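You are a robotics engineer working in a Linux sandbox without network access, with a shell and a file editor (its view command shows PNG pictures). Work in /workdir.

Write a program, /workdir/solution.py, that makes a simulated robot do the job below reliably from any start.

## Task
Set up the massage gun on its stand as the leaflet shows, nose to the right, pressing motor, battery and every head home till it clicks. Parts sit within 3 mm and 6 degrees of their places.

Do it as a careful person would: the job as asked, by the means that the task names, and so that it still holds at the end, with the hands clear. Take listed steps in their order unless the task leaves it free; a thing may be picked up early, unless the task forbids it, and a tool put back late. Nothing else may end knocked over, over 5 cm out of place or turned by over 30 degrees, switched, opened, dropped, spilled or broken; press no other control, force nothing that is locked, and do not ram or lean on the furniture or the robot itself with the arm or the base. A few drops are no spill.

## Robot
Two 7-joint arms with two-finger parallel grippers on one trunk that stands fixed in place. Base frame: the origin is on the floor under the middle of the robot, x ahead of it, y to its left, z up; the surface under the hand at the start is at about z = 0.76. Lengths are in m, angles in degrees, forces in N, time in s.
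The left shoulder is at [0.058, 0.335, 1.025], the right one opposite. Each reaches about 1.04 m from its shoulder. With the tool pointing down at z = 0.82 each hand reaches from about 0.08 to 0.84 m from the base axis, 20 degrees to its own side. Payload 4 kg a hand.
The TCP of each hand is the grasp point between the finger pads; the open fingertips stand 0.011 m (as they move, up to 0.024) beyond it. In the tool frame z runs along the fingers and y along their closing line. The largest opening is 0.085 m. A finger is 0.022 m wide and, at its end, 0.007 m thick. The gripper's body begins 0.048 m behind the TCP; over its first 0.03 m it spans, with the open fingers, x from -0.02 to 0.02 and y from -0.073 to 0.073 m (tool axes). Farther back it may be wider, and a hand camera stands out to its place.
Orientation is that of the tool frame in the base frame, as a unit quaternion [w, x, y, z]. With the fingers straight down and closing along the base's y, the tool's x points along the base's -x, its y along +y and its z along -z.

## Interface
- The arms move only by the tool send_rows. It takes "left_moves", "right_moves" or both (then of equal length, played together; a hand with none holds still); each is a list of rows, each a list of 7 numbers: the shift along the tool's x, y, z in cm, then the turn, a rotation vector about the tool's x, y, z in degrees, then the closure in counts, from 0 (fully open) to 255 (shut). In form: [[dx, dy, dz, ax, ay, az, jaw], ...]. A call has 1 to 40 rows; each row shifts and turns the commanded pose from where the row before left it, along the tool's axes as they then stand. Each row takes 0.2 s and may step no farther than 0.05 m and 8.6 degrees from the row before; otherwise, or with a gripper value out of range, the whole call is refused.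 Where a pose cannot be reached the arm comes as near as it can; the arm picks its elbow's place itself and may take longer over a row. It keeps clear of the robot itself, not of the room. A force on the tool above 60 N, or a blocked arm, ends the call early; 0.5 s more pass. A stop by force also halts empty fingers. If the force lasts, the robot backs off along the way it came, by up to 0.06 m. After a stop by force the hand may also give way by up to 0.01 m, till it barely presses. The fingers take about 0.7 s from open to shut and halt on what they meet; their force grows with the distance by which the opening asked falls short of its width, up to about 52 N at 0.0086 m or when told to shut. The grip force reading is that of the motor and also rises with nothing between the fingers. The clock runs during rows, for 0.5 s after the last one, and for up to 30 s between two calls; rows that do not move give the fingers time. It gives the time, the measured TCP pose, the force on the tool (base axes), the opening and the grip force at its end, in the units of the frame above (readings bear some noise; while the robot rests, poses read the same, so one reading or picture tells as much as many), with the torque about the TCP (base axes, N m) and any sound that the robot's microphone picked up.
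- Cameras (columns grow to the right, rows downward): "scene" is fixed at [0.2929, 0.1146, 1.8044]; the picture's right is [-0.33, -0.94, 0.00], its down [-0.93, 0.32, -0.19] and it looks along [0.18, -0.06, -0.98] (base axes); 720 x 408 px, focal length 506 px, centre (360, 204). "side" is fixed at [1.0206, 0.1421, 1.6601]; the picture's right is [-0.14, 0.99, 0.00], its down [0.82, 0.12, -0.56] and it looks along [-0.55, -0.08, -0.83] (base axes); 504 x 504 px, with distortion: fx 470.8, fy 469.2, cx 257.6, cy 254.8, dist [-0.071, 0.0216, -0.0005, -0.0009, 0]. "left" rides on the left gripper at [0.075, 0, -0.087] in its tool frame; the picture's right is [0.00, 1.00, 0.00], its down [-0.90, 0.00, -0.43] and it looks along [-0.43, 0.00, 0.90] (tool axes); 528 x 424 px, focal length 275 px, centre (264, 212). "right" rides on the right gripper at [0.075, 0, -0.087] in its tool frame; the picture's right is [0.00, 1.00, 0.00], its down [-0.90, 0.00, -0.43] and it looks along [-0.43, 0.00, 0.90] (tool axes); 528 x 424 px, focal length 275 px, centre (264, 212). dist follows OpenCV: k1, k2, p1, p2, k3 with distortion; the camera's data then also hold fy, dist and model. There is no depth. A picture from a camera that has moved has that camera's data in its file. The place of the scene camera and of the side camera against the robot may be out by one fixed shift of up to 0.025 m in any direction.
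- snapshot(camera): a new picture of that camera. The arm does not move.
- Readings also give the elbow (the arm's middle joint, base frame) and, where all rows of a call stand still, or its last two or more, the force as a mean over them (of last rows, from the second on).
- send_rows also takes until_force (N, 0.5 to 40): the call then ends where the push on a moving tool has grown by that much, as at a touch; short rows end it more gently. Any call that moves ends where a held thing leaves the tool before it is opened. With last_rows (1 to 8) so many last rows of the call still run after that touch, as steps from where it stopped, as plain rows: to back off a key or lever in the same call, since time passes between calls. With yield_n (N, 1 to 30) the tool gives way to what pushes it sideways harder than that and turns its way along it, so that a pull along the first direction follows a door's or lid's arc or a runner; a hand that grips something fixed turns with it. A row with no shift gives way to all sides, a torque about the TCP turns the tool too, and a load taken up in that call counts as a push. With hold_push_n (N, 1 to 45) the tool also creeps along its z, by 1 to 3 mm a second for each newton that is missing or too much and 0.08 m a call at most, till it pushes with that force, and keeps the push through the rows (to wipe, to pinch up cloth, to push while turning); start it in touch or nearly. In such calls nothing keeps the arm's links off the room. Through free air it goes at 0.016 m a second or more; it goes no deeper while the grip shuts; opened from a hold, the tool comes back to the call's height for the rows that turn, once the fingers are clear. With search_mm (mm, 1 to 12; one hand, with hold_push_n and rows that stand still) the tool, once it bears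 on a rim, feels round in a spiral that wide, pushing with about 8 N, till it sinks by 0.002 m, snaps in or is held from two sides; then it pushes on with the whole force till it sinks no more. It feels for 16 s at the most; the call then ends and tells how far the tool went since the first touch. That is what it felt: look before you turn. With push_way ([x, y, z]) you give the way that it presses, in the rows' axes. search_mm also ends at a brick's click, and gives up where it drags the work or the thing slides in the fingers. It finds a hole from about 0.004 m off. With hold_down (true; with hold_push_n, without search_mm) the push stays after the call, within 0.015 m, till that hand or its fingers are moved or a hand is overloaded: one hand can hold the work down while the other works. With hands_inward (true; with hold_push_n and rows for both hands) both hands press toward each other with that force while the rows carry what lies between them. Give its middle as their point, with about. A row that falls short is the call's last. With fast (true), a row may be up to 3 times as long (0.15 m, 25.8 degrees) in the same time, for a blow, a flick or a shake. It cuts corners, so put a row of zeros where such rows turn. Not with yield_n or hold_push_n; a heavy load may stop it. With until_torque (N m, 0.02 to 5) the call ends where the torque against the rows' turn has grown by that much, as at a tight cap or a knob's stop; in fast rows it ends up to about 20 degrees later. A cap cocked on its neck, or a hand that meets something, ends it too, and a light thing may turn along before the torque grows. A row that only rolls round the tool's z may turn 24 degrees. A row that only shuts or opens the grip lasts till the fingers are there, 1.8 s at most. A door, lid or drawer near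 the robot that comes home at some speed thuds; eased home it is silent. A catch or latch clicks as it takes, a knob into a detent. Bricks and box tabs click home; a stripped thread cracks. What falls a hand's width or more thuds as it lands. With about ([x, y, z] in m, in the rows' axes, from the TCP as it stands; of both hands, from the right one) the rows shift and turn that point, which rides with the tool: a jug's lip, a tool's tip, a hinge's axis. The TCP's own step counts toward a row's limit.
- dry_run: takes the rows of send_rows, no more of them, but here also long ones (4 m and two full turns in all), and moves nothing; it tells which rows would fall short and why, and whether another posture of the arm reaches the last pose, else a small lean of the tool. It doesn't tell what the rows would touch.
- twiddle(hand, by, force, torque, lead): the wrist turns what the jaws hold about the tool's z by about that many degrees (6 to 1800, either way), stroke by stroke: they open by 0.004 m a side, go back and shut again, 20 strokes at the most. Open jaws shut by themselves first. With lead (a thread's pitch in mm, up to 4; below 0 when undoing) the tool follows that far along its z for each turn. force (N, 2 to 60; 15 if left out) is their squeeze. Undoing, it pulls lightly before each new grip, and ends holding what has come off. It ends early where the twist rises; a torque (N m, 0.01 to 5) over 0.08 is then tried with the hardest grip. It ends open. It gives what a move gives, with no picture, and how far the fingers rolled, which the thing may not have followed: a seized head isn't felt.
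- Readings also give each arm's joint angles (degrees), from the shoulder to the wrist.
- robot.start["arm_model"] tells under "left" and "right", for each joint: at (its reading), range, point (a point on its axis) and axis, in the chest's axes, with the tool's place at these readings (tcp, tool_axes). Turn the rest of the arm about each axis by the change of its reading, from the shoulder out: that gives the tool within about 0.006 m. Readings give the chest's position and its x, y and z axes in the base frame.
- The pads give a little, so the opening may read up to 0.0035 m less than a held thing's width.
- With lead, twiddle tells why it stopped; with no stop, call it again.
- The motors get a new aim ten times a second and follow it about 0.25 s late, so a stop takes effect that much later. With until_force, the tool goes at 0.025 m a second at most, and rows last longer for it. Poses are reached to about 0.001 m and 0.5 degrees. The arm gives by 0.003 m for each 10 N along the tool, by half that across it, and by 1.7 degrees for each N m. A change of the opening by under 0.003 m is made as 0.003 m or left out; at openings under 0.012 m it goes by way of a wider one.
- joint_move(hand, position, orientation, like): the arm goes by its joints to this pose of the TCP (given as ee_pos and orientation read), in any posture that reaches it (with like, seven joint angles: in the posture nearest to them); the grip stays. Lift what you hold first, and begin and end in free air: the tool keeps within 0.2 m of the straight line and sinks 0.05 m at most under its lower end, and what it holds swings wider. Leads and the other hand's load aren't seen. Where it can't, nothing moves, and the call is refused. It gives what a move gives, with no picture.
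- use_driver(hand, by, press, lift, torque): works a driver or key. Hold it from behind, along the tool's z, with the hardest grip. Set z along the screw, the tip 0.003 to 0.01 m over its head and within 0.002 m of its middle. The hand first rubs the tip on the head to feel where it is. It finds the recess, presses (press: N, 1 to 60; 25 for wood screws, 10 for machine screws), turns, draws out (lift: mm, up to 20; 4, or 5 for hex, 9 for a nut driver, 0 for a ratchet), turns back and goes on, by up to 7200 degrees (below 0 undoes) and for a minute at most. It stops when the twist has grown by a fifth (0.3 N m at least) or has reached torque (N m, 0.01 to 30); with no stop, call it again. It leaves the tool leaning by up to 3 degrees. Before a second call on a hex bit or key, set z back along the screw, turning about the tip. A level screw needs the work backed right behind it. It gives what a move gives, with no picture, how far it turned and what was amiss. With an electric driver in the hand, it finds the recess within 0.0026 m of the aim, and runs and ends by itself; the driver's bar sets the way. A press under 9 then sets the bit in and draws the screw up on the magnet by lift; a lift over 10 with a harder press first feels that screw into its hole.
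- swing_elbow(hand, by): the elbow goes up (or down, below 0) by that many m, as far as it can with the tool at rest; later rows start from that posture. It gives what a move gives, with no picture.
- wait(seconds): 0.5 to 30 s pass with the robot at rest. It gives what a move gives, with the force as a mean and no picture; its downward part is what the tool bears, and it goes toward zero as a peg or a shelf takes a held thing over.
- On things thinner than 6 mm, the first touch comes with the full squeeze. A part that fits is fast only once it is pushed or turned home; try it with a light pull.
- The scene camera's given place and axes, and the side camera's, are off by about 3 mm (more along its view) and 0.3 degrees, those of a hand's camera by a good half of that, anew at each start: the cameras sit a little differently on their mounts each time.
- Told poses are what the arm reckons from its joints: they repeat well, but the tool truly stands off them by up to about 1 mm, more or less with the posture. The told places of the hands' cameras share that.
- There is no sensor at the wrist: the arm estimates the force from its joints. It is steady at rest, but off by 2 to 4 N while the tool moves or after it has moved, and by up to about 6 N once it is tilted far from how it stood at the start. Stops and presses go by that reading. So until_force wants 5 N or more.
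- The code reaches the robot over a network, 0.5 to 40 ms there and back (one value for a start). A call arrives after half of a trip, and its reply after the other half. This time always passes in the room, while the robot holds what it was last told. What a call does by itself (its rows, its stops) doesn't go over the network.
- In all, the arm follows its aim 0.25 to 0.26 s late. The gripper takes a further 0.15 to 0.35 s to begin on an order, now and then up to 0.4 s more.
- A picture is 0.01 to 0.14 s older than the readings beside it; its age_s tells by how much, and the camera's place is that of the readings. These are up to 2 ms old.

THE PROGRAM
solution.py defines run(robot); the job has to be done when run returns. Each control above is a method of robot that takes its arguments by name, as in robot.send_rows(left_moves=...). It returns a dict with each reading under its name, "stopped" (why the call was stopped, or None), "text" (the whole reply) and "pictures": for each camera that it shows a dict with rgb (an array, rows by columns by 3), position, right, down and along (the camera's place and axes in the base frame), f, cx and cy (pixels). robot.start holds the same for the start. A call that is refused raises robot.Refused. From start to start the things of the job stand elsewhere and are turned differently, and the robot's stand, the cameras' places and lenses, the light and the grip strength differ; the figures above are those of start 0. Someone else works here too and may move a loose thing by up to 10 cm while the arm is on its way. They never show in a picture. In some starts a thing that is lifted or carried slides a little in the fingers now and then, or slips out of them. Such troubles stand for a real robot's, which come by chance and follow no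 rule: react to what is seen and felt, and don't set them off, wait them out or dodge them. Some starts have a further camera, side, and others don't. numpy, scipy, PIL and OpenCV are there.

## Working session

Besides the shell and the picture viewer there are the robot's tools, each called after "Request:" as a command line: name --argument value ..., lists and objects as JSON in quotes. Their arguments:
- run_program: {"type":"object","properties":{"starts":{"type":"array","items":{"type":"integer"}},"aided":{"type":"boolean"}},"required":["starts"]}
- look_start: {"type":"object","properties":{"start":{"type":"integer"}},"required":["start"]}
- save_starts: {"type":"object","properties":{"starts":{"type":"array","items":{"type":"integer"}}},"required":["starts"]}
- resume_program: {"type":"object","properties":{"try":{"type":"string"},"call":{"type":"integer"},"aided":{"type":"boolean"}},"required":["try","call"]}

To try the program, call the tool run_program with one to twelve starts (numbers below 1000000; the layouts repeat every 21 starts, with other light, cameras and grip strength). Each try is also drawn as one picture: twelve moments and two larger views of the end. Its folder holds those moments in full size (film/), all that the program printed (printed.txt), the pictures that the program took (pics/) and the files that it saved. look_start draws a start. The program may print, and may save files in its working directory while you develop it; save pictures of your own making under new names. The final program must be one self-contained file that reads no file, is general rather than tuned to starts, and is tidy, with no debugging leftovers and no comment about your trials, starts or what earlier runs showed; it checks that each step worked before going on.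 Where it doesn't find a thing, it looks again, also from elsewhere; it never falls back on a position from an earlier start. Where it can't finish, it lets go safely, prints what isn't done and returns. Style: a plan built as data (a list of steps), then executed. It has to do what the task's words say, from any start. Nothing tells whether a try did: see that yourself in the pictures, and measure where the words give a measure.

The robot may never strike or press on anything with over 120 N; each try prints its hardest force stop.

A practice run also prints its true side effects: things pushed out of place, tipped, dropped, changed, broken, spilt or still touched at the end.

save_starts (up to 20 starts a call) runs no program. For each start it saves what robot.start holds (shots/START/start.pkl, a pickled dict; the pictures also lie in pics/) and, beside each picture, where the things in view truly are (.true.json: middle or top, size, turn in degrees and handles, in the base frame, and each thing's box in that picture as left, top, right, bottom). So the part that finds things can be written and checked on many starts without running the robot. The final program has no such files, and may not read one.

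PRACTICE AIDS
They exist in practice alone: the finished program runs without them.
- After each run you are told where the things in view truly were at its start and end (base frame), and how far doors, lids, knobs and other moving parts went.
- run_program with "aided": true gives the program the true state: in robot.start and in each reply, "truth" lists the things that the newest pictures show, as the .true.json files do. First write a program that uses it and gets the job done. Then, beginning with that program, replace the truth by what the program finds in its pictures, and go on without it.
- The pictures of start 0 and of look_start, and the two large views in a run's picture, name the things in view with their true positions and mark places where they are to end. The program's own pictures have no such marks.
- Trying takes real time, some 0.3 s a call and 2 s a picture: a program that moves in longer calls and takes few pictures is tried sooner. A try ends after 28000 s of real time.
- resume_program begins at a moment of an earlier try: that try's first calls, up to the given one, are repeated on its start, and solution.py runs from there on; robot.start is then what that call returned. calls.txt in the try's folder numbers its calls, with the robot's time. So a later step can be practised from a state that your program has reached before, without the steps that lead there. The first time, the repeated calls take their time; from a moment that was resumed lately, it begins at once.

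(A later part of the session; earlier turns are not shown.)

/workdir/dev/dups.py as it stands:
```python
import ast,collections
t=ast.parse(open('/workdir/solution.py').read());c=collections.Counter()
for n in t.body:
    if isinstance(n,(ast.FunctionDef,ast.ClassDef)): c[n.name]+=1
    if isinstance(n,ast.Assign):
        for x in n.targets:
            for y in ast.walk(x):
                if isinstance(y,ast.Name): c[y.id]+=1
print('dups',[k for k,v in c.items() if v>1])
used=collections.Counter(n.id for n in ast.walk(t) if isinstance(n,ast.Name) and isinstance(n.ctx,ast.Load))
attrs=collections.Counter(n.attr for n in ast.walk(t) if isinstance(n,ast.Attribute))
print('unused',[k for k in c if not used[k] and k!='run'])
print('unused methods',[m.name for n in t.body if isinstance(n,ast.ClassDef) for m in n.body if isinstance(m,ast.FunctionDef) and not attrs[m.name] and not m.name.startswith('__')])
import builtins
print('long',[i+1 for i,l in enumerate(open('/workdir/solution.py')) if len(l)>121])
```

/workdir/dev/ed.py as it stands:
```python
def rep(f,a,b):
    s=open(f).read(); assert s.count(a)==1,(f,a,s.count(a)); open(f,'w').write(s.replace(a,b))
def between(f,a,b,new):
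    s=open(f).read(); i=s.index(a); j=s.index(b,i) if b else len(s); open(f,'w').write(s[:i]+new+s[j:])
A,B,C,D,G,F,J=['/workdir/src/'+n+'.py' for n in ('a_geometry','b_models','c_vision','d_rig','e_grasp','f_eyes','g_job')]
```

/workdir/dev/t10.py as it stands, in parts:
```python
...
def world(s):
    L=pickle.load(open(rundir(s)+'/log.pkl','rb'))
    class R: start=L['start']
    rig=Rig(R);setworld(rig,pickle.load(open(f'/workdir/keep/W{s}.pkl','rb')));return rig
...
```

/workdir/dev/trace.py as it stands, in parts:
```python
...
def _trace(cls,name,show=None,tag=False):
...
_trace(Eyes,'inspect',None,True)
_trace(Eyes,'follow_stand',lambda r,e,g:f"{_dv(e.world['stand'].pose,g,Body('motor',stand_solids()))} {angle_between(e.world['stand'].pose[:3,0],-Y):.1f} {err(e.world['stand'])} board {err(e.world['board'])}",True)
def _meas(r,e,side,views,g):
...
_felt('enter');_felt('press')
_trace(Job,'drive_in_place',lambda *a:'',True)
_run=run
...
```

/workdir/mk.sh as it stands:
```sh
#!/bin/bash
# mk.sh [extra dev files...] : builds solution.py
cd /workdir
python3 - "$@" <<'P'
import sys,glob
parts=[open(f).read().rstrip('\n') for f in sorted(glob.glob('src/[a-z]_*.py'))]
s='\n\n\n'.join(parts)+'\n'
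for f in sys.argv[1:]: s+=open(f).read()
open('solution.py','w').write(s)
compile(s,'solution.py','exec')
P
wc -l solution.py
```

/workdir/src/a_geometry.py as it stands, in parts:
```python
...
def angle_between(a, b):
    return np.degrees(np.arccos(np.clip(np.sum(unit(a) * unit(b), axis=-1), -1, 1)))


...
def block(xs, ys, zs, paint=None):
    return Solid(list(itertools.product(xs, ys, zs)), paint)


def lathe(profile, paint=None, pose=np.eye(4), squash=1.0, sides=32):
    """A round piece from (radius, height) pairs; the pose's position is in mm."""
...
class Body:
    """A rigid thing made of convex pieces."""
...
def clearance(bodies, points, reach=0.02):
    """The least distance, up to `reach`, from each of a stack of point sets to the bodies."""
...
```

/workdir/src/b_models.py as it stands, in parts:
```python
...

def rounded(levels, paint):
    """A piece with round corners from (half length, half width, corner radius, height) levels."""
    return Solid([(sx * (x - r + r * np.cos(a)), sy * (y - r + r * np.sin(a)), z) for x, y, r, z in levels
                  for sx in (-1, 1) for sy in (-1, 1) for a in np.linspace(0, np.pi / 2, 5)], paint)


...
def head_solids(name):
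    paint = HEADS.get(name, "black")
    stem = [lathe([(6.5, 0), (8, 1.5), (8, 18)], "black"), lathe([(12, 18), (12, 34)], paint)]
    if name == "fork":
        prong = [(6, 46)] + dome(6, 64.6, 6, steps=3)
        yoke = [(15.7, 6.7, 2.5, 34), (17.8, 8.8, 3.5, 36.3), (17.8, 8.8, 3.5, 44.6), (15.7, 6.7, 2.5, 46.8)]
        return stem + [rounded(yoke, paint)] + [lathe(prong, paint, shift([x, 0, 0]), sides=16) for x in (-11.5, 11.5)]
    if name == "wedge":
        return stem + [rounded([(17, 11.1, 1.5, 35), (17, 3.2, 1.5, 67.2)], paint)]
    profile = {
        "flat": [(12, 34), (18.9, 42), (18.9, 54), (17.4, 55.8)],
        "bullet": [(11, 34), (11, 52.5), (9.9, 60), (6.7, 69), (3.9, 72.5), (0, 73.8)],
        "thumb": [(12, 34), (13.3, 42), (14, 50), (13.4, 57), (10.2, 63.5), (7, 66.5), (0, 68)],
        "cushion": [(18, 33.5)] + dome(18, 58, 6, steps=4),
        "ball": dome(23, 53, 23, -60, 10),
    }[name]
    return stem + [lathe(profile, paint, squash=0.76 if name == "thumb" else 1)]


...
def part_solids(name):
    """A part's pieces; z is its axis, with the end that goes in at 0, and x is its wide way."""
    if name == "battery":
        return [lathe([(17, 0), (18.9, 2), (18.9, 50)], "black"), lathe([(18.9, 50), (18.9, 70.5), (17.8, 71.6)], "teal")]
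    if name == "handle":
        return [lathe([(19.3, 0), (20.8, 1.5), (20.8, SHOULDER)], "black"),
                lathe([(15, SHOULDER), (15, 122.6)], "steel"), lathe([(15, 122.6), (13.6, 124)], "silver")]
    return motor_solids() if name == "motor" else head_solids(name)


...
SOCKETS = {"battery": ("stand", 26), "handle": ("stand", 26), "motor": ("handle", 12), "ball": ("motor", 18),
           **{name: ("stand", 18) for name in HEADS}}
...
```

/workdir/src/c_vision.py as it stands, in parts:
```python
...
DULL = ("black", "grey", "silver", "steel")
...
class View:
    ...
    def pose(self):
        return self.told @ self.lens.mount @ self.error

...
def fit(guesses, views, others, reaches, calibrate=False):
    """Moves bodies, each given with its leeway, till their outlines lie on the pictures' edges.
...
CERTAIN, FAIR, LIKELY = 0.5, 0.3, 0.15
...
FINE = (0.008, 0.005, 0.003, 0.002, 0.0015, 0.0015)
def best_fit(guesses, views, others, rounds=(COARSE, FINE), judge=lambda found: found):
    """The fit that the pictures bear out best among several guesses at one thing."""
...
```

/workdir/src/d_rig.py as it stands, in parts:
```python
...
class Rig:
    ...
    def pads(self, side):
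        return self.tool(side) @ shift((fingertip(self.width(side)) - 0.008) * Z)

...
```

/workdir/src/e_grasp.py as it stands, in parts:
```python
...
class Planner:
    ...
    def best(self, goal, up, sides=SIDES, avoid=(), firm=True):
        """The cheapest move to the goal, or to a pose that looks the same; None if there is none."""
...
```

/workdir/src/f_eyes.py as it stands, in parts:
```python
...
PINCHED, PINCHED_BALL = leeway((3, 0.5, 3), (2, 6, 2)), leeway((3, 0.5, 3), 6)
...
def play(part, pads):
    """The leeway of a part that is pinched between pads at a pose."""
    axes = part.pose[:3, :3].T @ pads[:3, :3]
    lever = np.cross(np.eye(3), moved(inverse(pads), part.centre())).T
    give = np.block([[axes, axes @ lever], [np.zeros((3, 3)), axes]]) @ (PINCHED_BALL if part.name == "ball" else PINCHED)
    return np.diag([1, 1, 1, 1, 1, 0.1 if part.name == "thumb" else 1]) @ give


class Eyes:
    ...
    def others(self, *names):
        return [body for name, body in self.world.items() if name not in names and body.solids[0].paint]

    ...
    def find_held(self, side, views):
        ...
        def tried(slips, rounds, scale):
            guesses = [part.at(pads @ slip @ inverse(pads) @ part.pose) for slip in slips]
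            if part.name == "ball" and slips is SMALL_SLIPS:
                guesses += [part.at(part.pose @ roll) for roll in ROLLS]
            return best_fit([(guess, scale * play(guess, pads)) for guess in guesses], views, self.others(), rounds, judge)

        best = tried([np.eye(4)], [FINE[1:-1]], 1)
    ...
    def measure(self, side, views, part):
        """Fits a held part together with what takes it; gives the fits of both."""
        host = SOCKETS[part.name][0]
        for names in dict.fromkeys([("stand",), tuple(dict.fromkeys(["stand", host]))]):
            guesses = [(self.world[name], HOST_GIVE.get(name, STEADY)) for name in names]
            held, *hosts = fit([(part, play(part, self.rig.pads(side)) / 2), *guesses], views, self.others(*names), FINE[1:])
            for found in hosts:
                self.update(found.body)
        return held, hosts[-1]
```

```bash
cd /workdir; sed -n 440,462p src/c_vision.py; echo ...; cat src/e_grasp.py
```

```text
        points = sightings(views, kind.paint, TABLE_Z + np.arange(0.012, 0.085, 0.009), known, near)
        return [(part.at(shift(point) @ turn(Z, heading) @ attitude @ shift(-patch)), FREE)
                for point in points[:count] for heading in range(0, 360, 30) for attitude in attitudes]

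    def leaning():
        return fallen_over([turn(X, tilt) @ spun for tilt in (50, 90, 125) for spun in standing[::2]], 1)

    def judge(found):
        doubt = np.clip((misfit(found.body, known, seats) - 0.004) / 0.008, 0, 1)
        if part.name in ("ball", "handle"):
            doubt += np.clip((speckled(found.body, views) - 0.015) / 0.02, 0, 1.5)
        return Fit(found.body, *(value - doubt * abs(value) for value in found[1:]))

    best = None
    for stage in (as_before, in_holders, standing_free, fallen_over, leaning):
        guesses = [(guess, give) for guess, give in stage() if clearance(known, guess.centre()[None]) > 0
                   and (near is None or np.linalg.norm(guess.centre() - near) < NEARBY)]
        found = best_fit(guesses, views, known, judge=judge)
        if found and (best is None or found.evidence > best.evidence):
            best = found
        if best and best.quality > (CERTAIN if stage not in (as_before, in_holders) or kind.paint not in DULL else FAIR):
            break
    return best
...
# -------------------------------------------------------- choosing a grasp

BITES = {0.014: 0.0, 0.009: 0.12, 0.005: 0.35, 0.002: 0.7}
OPENINGS = {0.02: 0.0, 0.012: 0.25, 0.007: 0.7}
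RELEASE = 0.005
BACK_OFF, SHORT_RUN_UP = 0.06, 0.035
EASY, HARD = 2.7, 5.0

Style = namedtuple("Style", "grips usable width cost firm")
Move = namedtuple("Move", "cost name side grip width opening run_up lift goal")
Shove = namedtuple("Shove", "cost name side tool offset")
# The tool's poses with the tips of the shut fingers at the origin.
POKES = np.array([frame(direction(azimuth, lean - 90), direction(heading, 0), 0) @ shift(-fingertip(0) * Z)
                  for azimuth, lean in [(0, 0), *itertools.product(range(0, 360, 45), [22])]
                  for heading in range(0, 360, 30)])


@functools.lru_cache(maxsize=None)
def styles(name):
    """The ways to hold a part. Each has the tool's pose in the part for every turn about its axis."""
    part = [Body(name, part_solids(name), np.eye(4))]
    found = []
    for spot in PARTS[name].holds:
        for tilt, bite in itertools.product(spot.tilts, BITES):
            grip = spot.pose @ turn(Y, 180 + tilt) @ shift((bite - fingertip(spot.width)) * Z)
            grips = np.array([turn(Z, angle) @ grip for angle in spot.spins])
            tested = grips if PARTS[name].symmetry else grips[:1]
            usable = np.min([hand_clearance(part, tested @ shift(error * MM), spot.width + 2 * MM, MM)
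                             for error in (X + Z, Z - X)], axis=0) > 0.3 * MM
            if usable.any():
                cost = spot.cost + BITES[bite] + 0.2 * (min(abs(tilt), 90) / 55) ** 2
                found.append(Style(grips, usable, spot.width, cost, spot.firm))
    return sorted(found, key=lambda style: style.cost)


def backed_off(tools, up, distance=BACK_OFF):
    """Tool poses drawn back between the fingers' own way and `up`, with no sideways shift."""
    closing = tools[..., :3, 1]
    way = up - closing * np.sum(up * closing, -1, keepdims=True) - tools[..., :3, 2]
    backed = tools.copy()
    backed[..., :3, 3] += distance * unit(way)
    return backed


def is_seated(part, bodies):
    """Whether a part reaches into a hole or over a peg, so that it only comes off along its axis."""
    return clearance(bodies, moved(part.pose, [0, 0, 0.002])[None], 0.005) < -0.005


def lift_for(part, bodies):
    """The shift that frees a part."""
    if is_seated(part, bodies):
        return BACK_OFF * part.pose[:3, 2]
    ways = np.array([Z] + [direction(azimuth, 65) for azimuth in range(0, 360, 45)])
    shares = np.array([0.012, 0.025, 0.04, 0.06])
    points = moved(part.pose, part.corners) + (ways[:, None] * shares[:, None])[:, :, None]
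    room = np.minimum(clearance(bodies, points), 0.2 * shares).sum(1)
    return BACK_OFF * ways[np.argmax(room + 0.001 * ways[:, 2])]


def tightness(room, least):
    return np.where(room < least, np.inf, 1.5 * np.maximum(0, 1 - room / 0.008) ** 2)


class Planner:
    """Finds the hand and the grasp by which a part gets from where it is to a goal."""

    def __init__(self, rig, part, without=(), besides=()):
        self.rig, self.part = rig, part
        self.bodies = rig.things((part.name, *without)) + list(besides)
        self.lift = lift_for(part, self.bodies)
        self.picks = {}

    def strains(self, *tool_stacks):
        """For each side: postures for the first poses, and the worst strain over all the nearby ones."""
        found = {}
        for side, arm in self.rig.arms.items():
            postures, strain = arm.postures(np.concatenate(tool_stacks))
            count = len(tool_stacks[0])
            found[side] = postures[:count], 0.5 * strain.reshape(len(tool_stacks), count, -1).max(0)
        return found

    def room(self, room, checks):
        """Brings each grip's room down to the least around the hand at (poses, opening) pairs."""
        room = np.array(room, float)
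        for tools, width in checks:
            live = room > 0
            if live.any():
                room[live] = np.minimum(room[live], hand_clearance(self.bodies, tools[live], width, 0.01))
        return room

    def first_sieve(self, tools, width):
        """Full room for the poses that the fingers fit into and that don't point up, none for the others."""
        fits = tools[:, 2, 2] < 0.2
        if fits.any():
            fits[fits] = clearance(self.bodies, moved(tools[fits], hand_model(round(width / MM))[1][::4]), MM) > 0
        return np.where(fits, 0.01, 0)

    def pick(self, index):
        """For one style: the openings and run-ups to come with, and each side's postures and costs."""
        if index not in self.picks:
            style = styles(self.part.name)[index]
            tools = self.part.pose @ style.grips
            above, lifted = backed_off(tools, Z), shift(self.lift) @ tools
            openings = np.minimum(style.width + np.array(list(OPENINGS)), WIDEST)
            shut = self.room(self.first_sieve(tools, style.width) * style.usable,
                             [(shift(share * self.lift) @ tools, style.width) for share in (0, 0.3, 0.6)])
            shut[self.room(0.01 * (shut > 0), [(lifted, style.width)]) < 0.004] = 0
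            cramped = self.room(0.01 * (shut > 0), [(above, openings[0])]) < 0.004
            near = self.room(0.01 * (shut > 0) * cramped, [(backed_off(tools, Z, SHORT_RUN_UP), openings[1])])
            shut[cramped & (near < 0.004)] = 0
            costs = np.array([cost + 0.8 * cramped + tightness(self.room(shut, [
                (backed_off(tools, Z, back), opening) for back in (0, 0.012, 0.03)]), 0.0008)
                for opening, cost in zip(openings, OPENINGS.values())])
            strains = self.strains(tools, above, lifted) if np.isfinite(costs).any() else {}
            self.picks[index] = (openings[costs.argmin(0)], np.where(cramped, SHORT_RUN_UP, BACK_OFF)), {
                side: (postures, strain + costs.min(0)[:, None] + 0.3 * self.rig.effort(side, postures))
                for side, (postures, strain) in strains.items() if np.isfinite(strain + costs.min(0)[:, None]).any()}
        return self.picks[index]

    def put(self, grips, width, goal, up, slack=0.0):
        """For each side, the postures and costs of setting the part down at the goal with some grips."""
        tools, width = shift(slack * up) @ goal @ grips, width - slack
        hover, away = shift(BACK_OFF * up) @ tools, backed_off(tools, up)
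        loose = min(width + RELEASE, WIDEST)
        room = self.room(self.first_sieve(tools, width),
                         [(backed_off(tools, up, back), loose) for back in (0, 0.012, 0.03)]
                         + [(shift(rise * up) @ tools, width) for rise in (0.012, 0.03)])
        room[self.room(0.01 * (room > 0), [(hover, width), (away, loose)]) < 0.005] = 0
        strains = self.strains(hover, tools, away) if room.max() > 0 else {}
        return {side: (postures, strain + tightness(room, 0.0003)[:, None])
                for side, (postures, strain) in strains.items()}

    def best(self, goal, up, sides=SIDES, avoid=(), firm=True):
        """The cheapest move to the goal, or to a pose that looks the same; None if there is none."""
        symmetry = PARTS[self.part.name].symmetry
        best = None
        for index, style in enumerate(styles(self.part.name)):
            if best and style.cost + 0.5 > best.cost:
                break
            (openings, run_ups), picks = self.pick(index)
            able = [side for side in sides if side in picks and (style.firm or not firm)]
            puts = self.put(style.grips, style.width, goal, up) if able else {}
            if not puts:
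                continue
            count = len(style.grips)
            apart = (np.arange(count)[:, None] - np.arange(count)) * 360 / count
            mismatch = np.where(apart % symmetry == 0, 0, np.inf) if symmetry else np.zeros_like(apart)
            tools = self.part.pose @ style.grips
            for tried in avoid:
                mismatch[np.abs(tools - tried)[:, :3, :3].max((1, 2)) < 0.1] += 0.7
            for side in able:
                (start, start_cost), (end, end_cost) = (
                    (postures[np.arange(count), costs.argmin(1)], costs.min(1))
                    for postures, costs in (picks[side], puts[side]))
                costs = (style.cost + start_cost[:, None] + end_cost + mismatch
                         + 0.8 * self.rig.effort(side, end, start[:, None]))
                i, j = np.unravel_index(costs.argmin(), costs.shape)
                if costs[i, j] < (best.cost if best else np.inf):
                    best = Move(costs[i, j], self.part.name, side, style.grips[i], style.width, openings[i],
                                run_ups[i], self.lift, goal @ style.grips[j] @ inverse(style.grips[i]))
        return best

    def setting(self, side, goal, up):
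        """The handiest tool pose that sets the held part down at the goal or one alike; None if there is none."""
        grip = inverse(self.rig.loads[side].pose)
        grips = np.array([turn(Z, angle) @ grip for angle in range(0, 360, PARTS[self.part.name].symmetry or 15)])
        puts = self.put(grips, self.rig.width(side), goal, up, slack=1.5 * MM)
        if not puts:
            return None
        postures, costs = puts[side]
        costs = (costs + 0.5 * self.rig.effort(side, postures)).min(1)
        return goal @ grips[costs.argmin()] if np.isfinite(costs.min()) else None

    def pick_cost(self):
        """What the easiest grasp costs, wherever the part is to go."""
        least = np.inf
        for index, style in enumerate(styles(self.part.name)):
            if style.cost < least:
                least = min([least, *(style.cost + costs.min() for _, costs in self.pick(index)[1].values())])
        return least

    def poke(self, offset):
        """The handiest way for shut fingers to push the part by an offset; None if there is none."""
        spot = moved(self.part.pose, np.array(PARTS[self.part.name].patch) * MM)
        rises = np.repeat([-0.003, 0.003, 0.008], len(POKES))
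        tools = np.tile(shift(spot) @ POKES, (3, 1, 1))
        tools[:, 2, 3] += rises
        meets = touches = hand_clearance([self.part], tools, 0, MM) < -0.004
        for _ in range(16):
            tools[touches, :3, 3] -= 0.004 * unit(offset)
            touches = np.minimum(*(hand_clearance([self.part], backed_off(tools, Z, back), 0, 0.003)
                                   for back in (0, 0.015))) < 0.002
        room = self.room(0.01 * (meets & ~touches), [(shift(share * offset) @ backed_off(tools, Z, back), 0)
                                                     for share in (0, 0.5, 1) for back in (0, 0.02, BACK_OFF)])
        strains = self.strains(tools, backed_off(tools, Z), shift(offset) @ tools) if room.max() > 0 else {}
        costs = {side: (strain + 0.3 * self.rig.effort(side, postures)).min(1) + tightness(room, 0.001) + 30 * rises
                 for side, (postures, strain) in strains.items()}
        return cheapest(Shove(cost.min(), self.part.name, side, tools[cost.argmin()], offset)
                        for side, cost in costs.items() if np.isfinite(cost.min()))

    def shove(self, misses):
        """A push that brings a part out of a tight corner; None if no push makes it much easier to take."""
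        board, present = self.rig.world["board"], self.pick_cost() + 0.6 * misses
        if present < 2.2 or self.part.pose[2, 2] > 0.9:
            return None
        points = moved(self.part.pose, self.part.corners) + 0.003 * Z
        walls = [body for body in self.bodies[1:] if body is not board] + [Body("holders", board.solids[1:], board.pose)]
        offsets = [length * direction(azimuth, 0) for azimuth in range(0, 360, 20) for length in (0.02, 0.035, 0.06)]
        least = min(0, clearance(self.bodies, points[None])[0]) - MM
        offsets = [offset for offset in offsets if moved(inverse(board.pose), self.part.centre() + offset)[1] > -0.12
                   and clearance(self.bodies, points + np.linspace(0.2, 1, 5)[:, None, None] * offset).min() > least]
        offsets.sort(key=lambda offset: 0.15 * np.linalg.norm(offset) - clearance(walls, (points + offset)[None], 0.025)[0])
        shoves = []
        for poke in itertools.islice(filter(None, map(self.poke, offsets)), 6):
            after = Planner(self.rig, self.part.at(shift(poke.offset) @ self.part.pose)).pick_cost()
            shoves += [poke._replace(cost=after + 0.4 * poke.cost)] if after < present - 1 else []
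        return cheapest(shoves)

    def rests(self, makeshift=False):
        """Poses in which the part can be left in the open, the handiest first; makeshift ones needn't last."""
        name, board = self.part.name, self.rig.world["board"]
        floors = [body for body in self.bodies if body.name in ("board", "stand")]
        rim = np.array([0.04 * direction(azimuth, 0) for azimuth in range(0, 360, 45)])
        spots = []
        for u, v in itertools.product(range(-220, 500, 20), range(-60, 81, 20)):
            spot = ground(moved(board.pose, [u * MM, v * MM, 0.1]), floors)
            room = clearance(self.bodies[1:], spot + np.array([[[0, 0, 0.02]]]) + rim + 0.1 * Z * np.arange(2)[:, None, None],
                             0.06)
            level = all(abs(ground(spot + offset + 0.1 * Z, floors)[2] - spot[2]) < MM for offset in rim)
            if level and spot[2] < board.pose[2, 3] + 0.02 and room.min() > 0:
                spots.append((np.linalg.norm(spot - self.part.centre()) - 6 * room.sum(), *spot))
        chosen = []
        for _, *spot in sorted(spots):
            if all(np.linalg.norm(np.subtract(spot, earlier)) > 0.1 for earlier in chosen):
                chosen.append(spot)
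        upright = [np.eye(4)] if name in WELLS and self.part.pose[2, 2] > 0.9 else []
        attitudes = upright + [turn(Z, heading + 90) @ PARTS[name].rests[0] for heading in (180, 225, 135, 270, 90)]
        if makeshift:
            attitudes = [turn(Z, angle) @ attitude for angle in (0, 45, -45, 90, -90)
                         for attitude in (pose_of(self.part.pose[:3, :3], 0), np.eye(4))]
        for spot, attitude in itertools.product(chosen[:3], attitudes):
            foot = [*moved(attitude, self.part.middle)[:2], moved(attitude, self.part.corners)[:, 2].min()]
            yield shift(np.subtract(spot, foot)) @ attitude

    def detour(self, sides, avoid):
        """The cheapest move to a rest in the open from which the part gets to its place."""
        best, feasible = None, 0
        for rest in self.rests() if np.isfinite(self.pick_cost()) else []:
            first = self.best(rest, Z, SIDES, avoid, firm=False)
            if first is None or best and first.cost > best.cost:
                continue
            place = place_of(self.part.name, self.rig.world)
            second = Planner(self.rig, self.part.at(rest)).best(place, place[:3, 2], sides) if sides else first
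            feasible += second is not None
            cost = first.cost + (second.cost if second else 10)
            if best is None or cost < best.cost:
                best = first._replace(cost=cost)
            if feasible == 3 or second and second.cost < 1.2:
                break
        return best


def cheapest(moves):
    return min((move for move in moves if move), key=lambda move: move.cost, default=None)


def next_move(rig, name, sides, loose, avoid):
    """What to move next to get a part to its place, and whether that move takes it there.

    It is the part itself, if need be after a shove or by way of a rest in the open, or a loose one that is in the way.
    """
    part, place = rig.world[name], place_of(name, rig.world)

    def options(planner):
        direct = planner.best(place, place[:3, 2], sides, avoid)
        return direct, planner.detour(sides, avoid) if direct is None or direct.cost > EASY else None

    planner = Planner(rig, part)
    direct, detour = options(planner)
    move = cheapest([direct, detour and detour._replace(cost=detour.cost + 0.3)])
    if move is None or move.cost > HARD:
        for blocker in (rig.world[other_name] for other_name in loose if other_name != name):
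            if np.linalg.norm(blocker.centre() - part.centre()) < 0.13:
                freed = cheapest(options(Planner(rig, part, [blocker.name])))
                aside = freed and Planner(rig, blocker).detour((), avoid)
                move = cheapest([move, aside and aside._replace(cost=aside.cost + freed.cost)])
    if move is None or move.cost > EASY and move.name == name:
        move = planner.shove(len(avoid)) or move
    return move, move is not None and move is direct
```

```bash
cd /workdir; python3 - <<'P'
exec(open('dev/ed.py').read())
rep(B,'''"black"), lathe([(18.9, 50), (18.9, 70.5)''','''"black"),
                lathe([(18.9, 50), (18.9, 70.5)''')
rep(C,'''        if best and best.quality > (CERTAIN if stage not in (as_before, in_holders) or kind.paint not in DULL else FAIR):
''','''        enough = FAIR if stage in (as_before, in_holders) and kind.paint in DULL else CERTAIN
        if best and best.quality > enough:
''')
rep(G,'''        walls = [body for body in self.bodies[1:] if body is not board] + [Body("holders", board.solids[1:], board.pose)]
''','''        walls = [holders(board) if body is board else body for body in self.bodies[1:]]
''')
rep(G,'''        offsets.sort(key=lambda offset: 0.15 * np.linalg.norm(offset) - clearance(walls, (points + offset)[None], 0.025)[0])
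''','''        offsets.sort(key=lambda way: 0.15 * np.linalg.norm(way) - clearance(walls, (points + way)[None], 0.025)[0])
''')
rep(G,'''            room = clearance(self.bodies[1:], spot + np.array([[[0, 0, 0.02]]]) + rim + 0.1 * Z * np.arange(2)[:, None, None],
                             0.06)
''','''            room = clearance(self.bodies[1:], spot + np.array([rim + 0.02 * Z, rim + 0.12 * Z]), 0.06)
''')
rep(B,'''def rounded(levels, paint):''','''def holders(board):
    """What stands up from the board."""
    return Body("holders", board.solids[1:], board.pose)


def rounded(levels, paint):''')
rep(J,'[Body("holders", board.solids[1:], board.pose)]','[holders(board)]')
rep(F,'''    give = np.block([[axes, axes @ lever], [np.zeros((3, 3)), axes]]) @ (PINCHED_BALL if part.name == "ball" else PINCHED)
''','''    pinched = PINCHED_BALL if part.name == "ball" else PINCHED
    give = np.block([[axes, axes @ lever], [np.zeros((3, 3)), axes]]) @ pinched
''')
rep(F,'''            return best_fit([(guess, scale * play(guess, pads)) for guess in guesses], views, self.others(), rounds, judge)
''','''            guesses = [(guess, scale * play(guess, pads)) for guess in guesses]
            return best_fit(guesses, views, self.others(), rounds, judge)
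''')
rep(F,'''            held, *hosts = fit([(part, play(part, self.rig.pads(side)) / 2), *guesses], views, self.others(*names), FINE[1:])
''','''            held, *hosts = fit([(part, give), *guesses], views, self.others(*names), FINE[1:])
''')
rep(F,'''        host = SOCKETS[part.name][0]
        for names in''','''        host, give = SOCKETS[part.name][0], play(part, self.rig.pads(side)) / 2
        for names in''')
rep('/workdir/dev/trace.py',"_trace(Job,'drive_in_place'","_trace(Job,'swivel',lambda r,j,g:f\"to {np.degrees(np.arctan2(r[1,0],r[0,0])):.0f}\",True)\n_trace(Job,'drive_in_place'")
rep('/workdir/dev/trace.py',"{angle_between(e.world['stand'].pose[:3,0],-Y):.1f} {err","yaw {np.degrees(np.arctan2(e.world['stand'].pose[1,0],e.world['stand'].pose[0,0])):.1f} {err")
P
./mk.sh; python3 dev/dups.py; ./mk.sh dev/wrap.py dev/trace.py
```

```text
2330 solution.py
dups []
unused []
unused methods ['face', 'mend', 'withdraw', 'check']
long []
2461 solution.py
```

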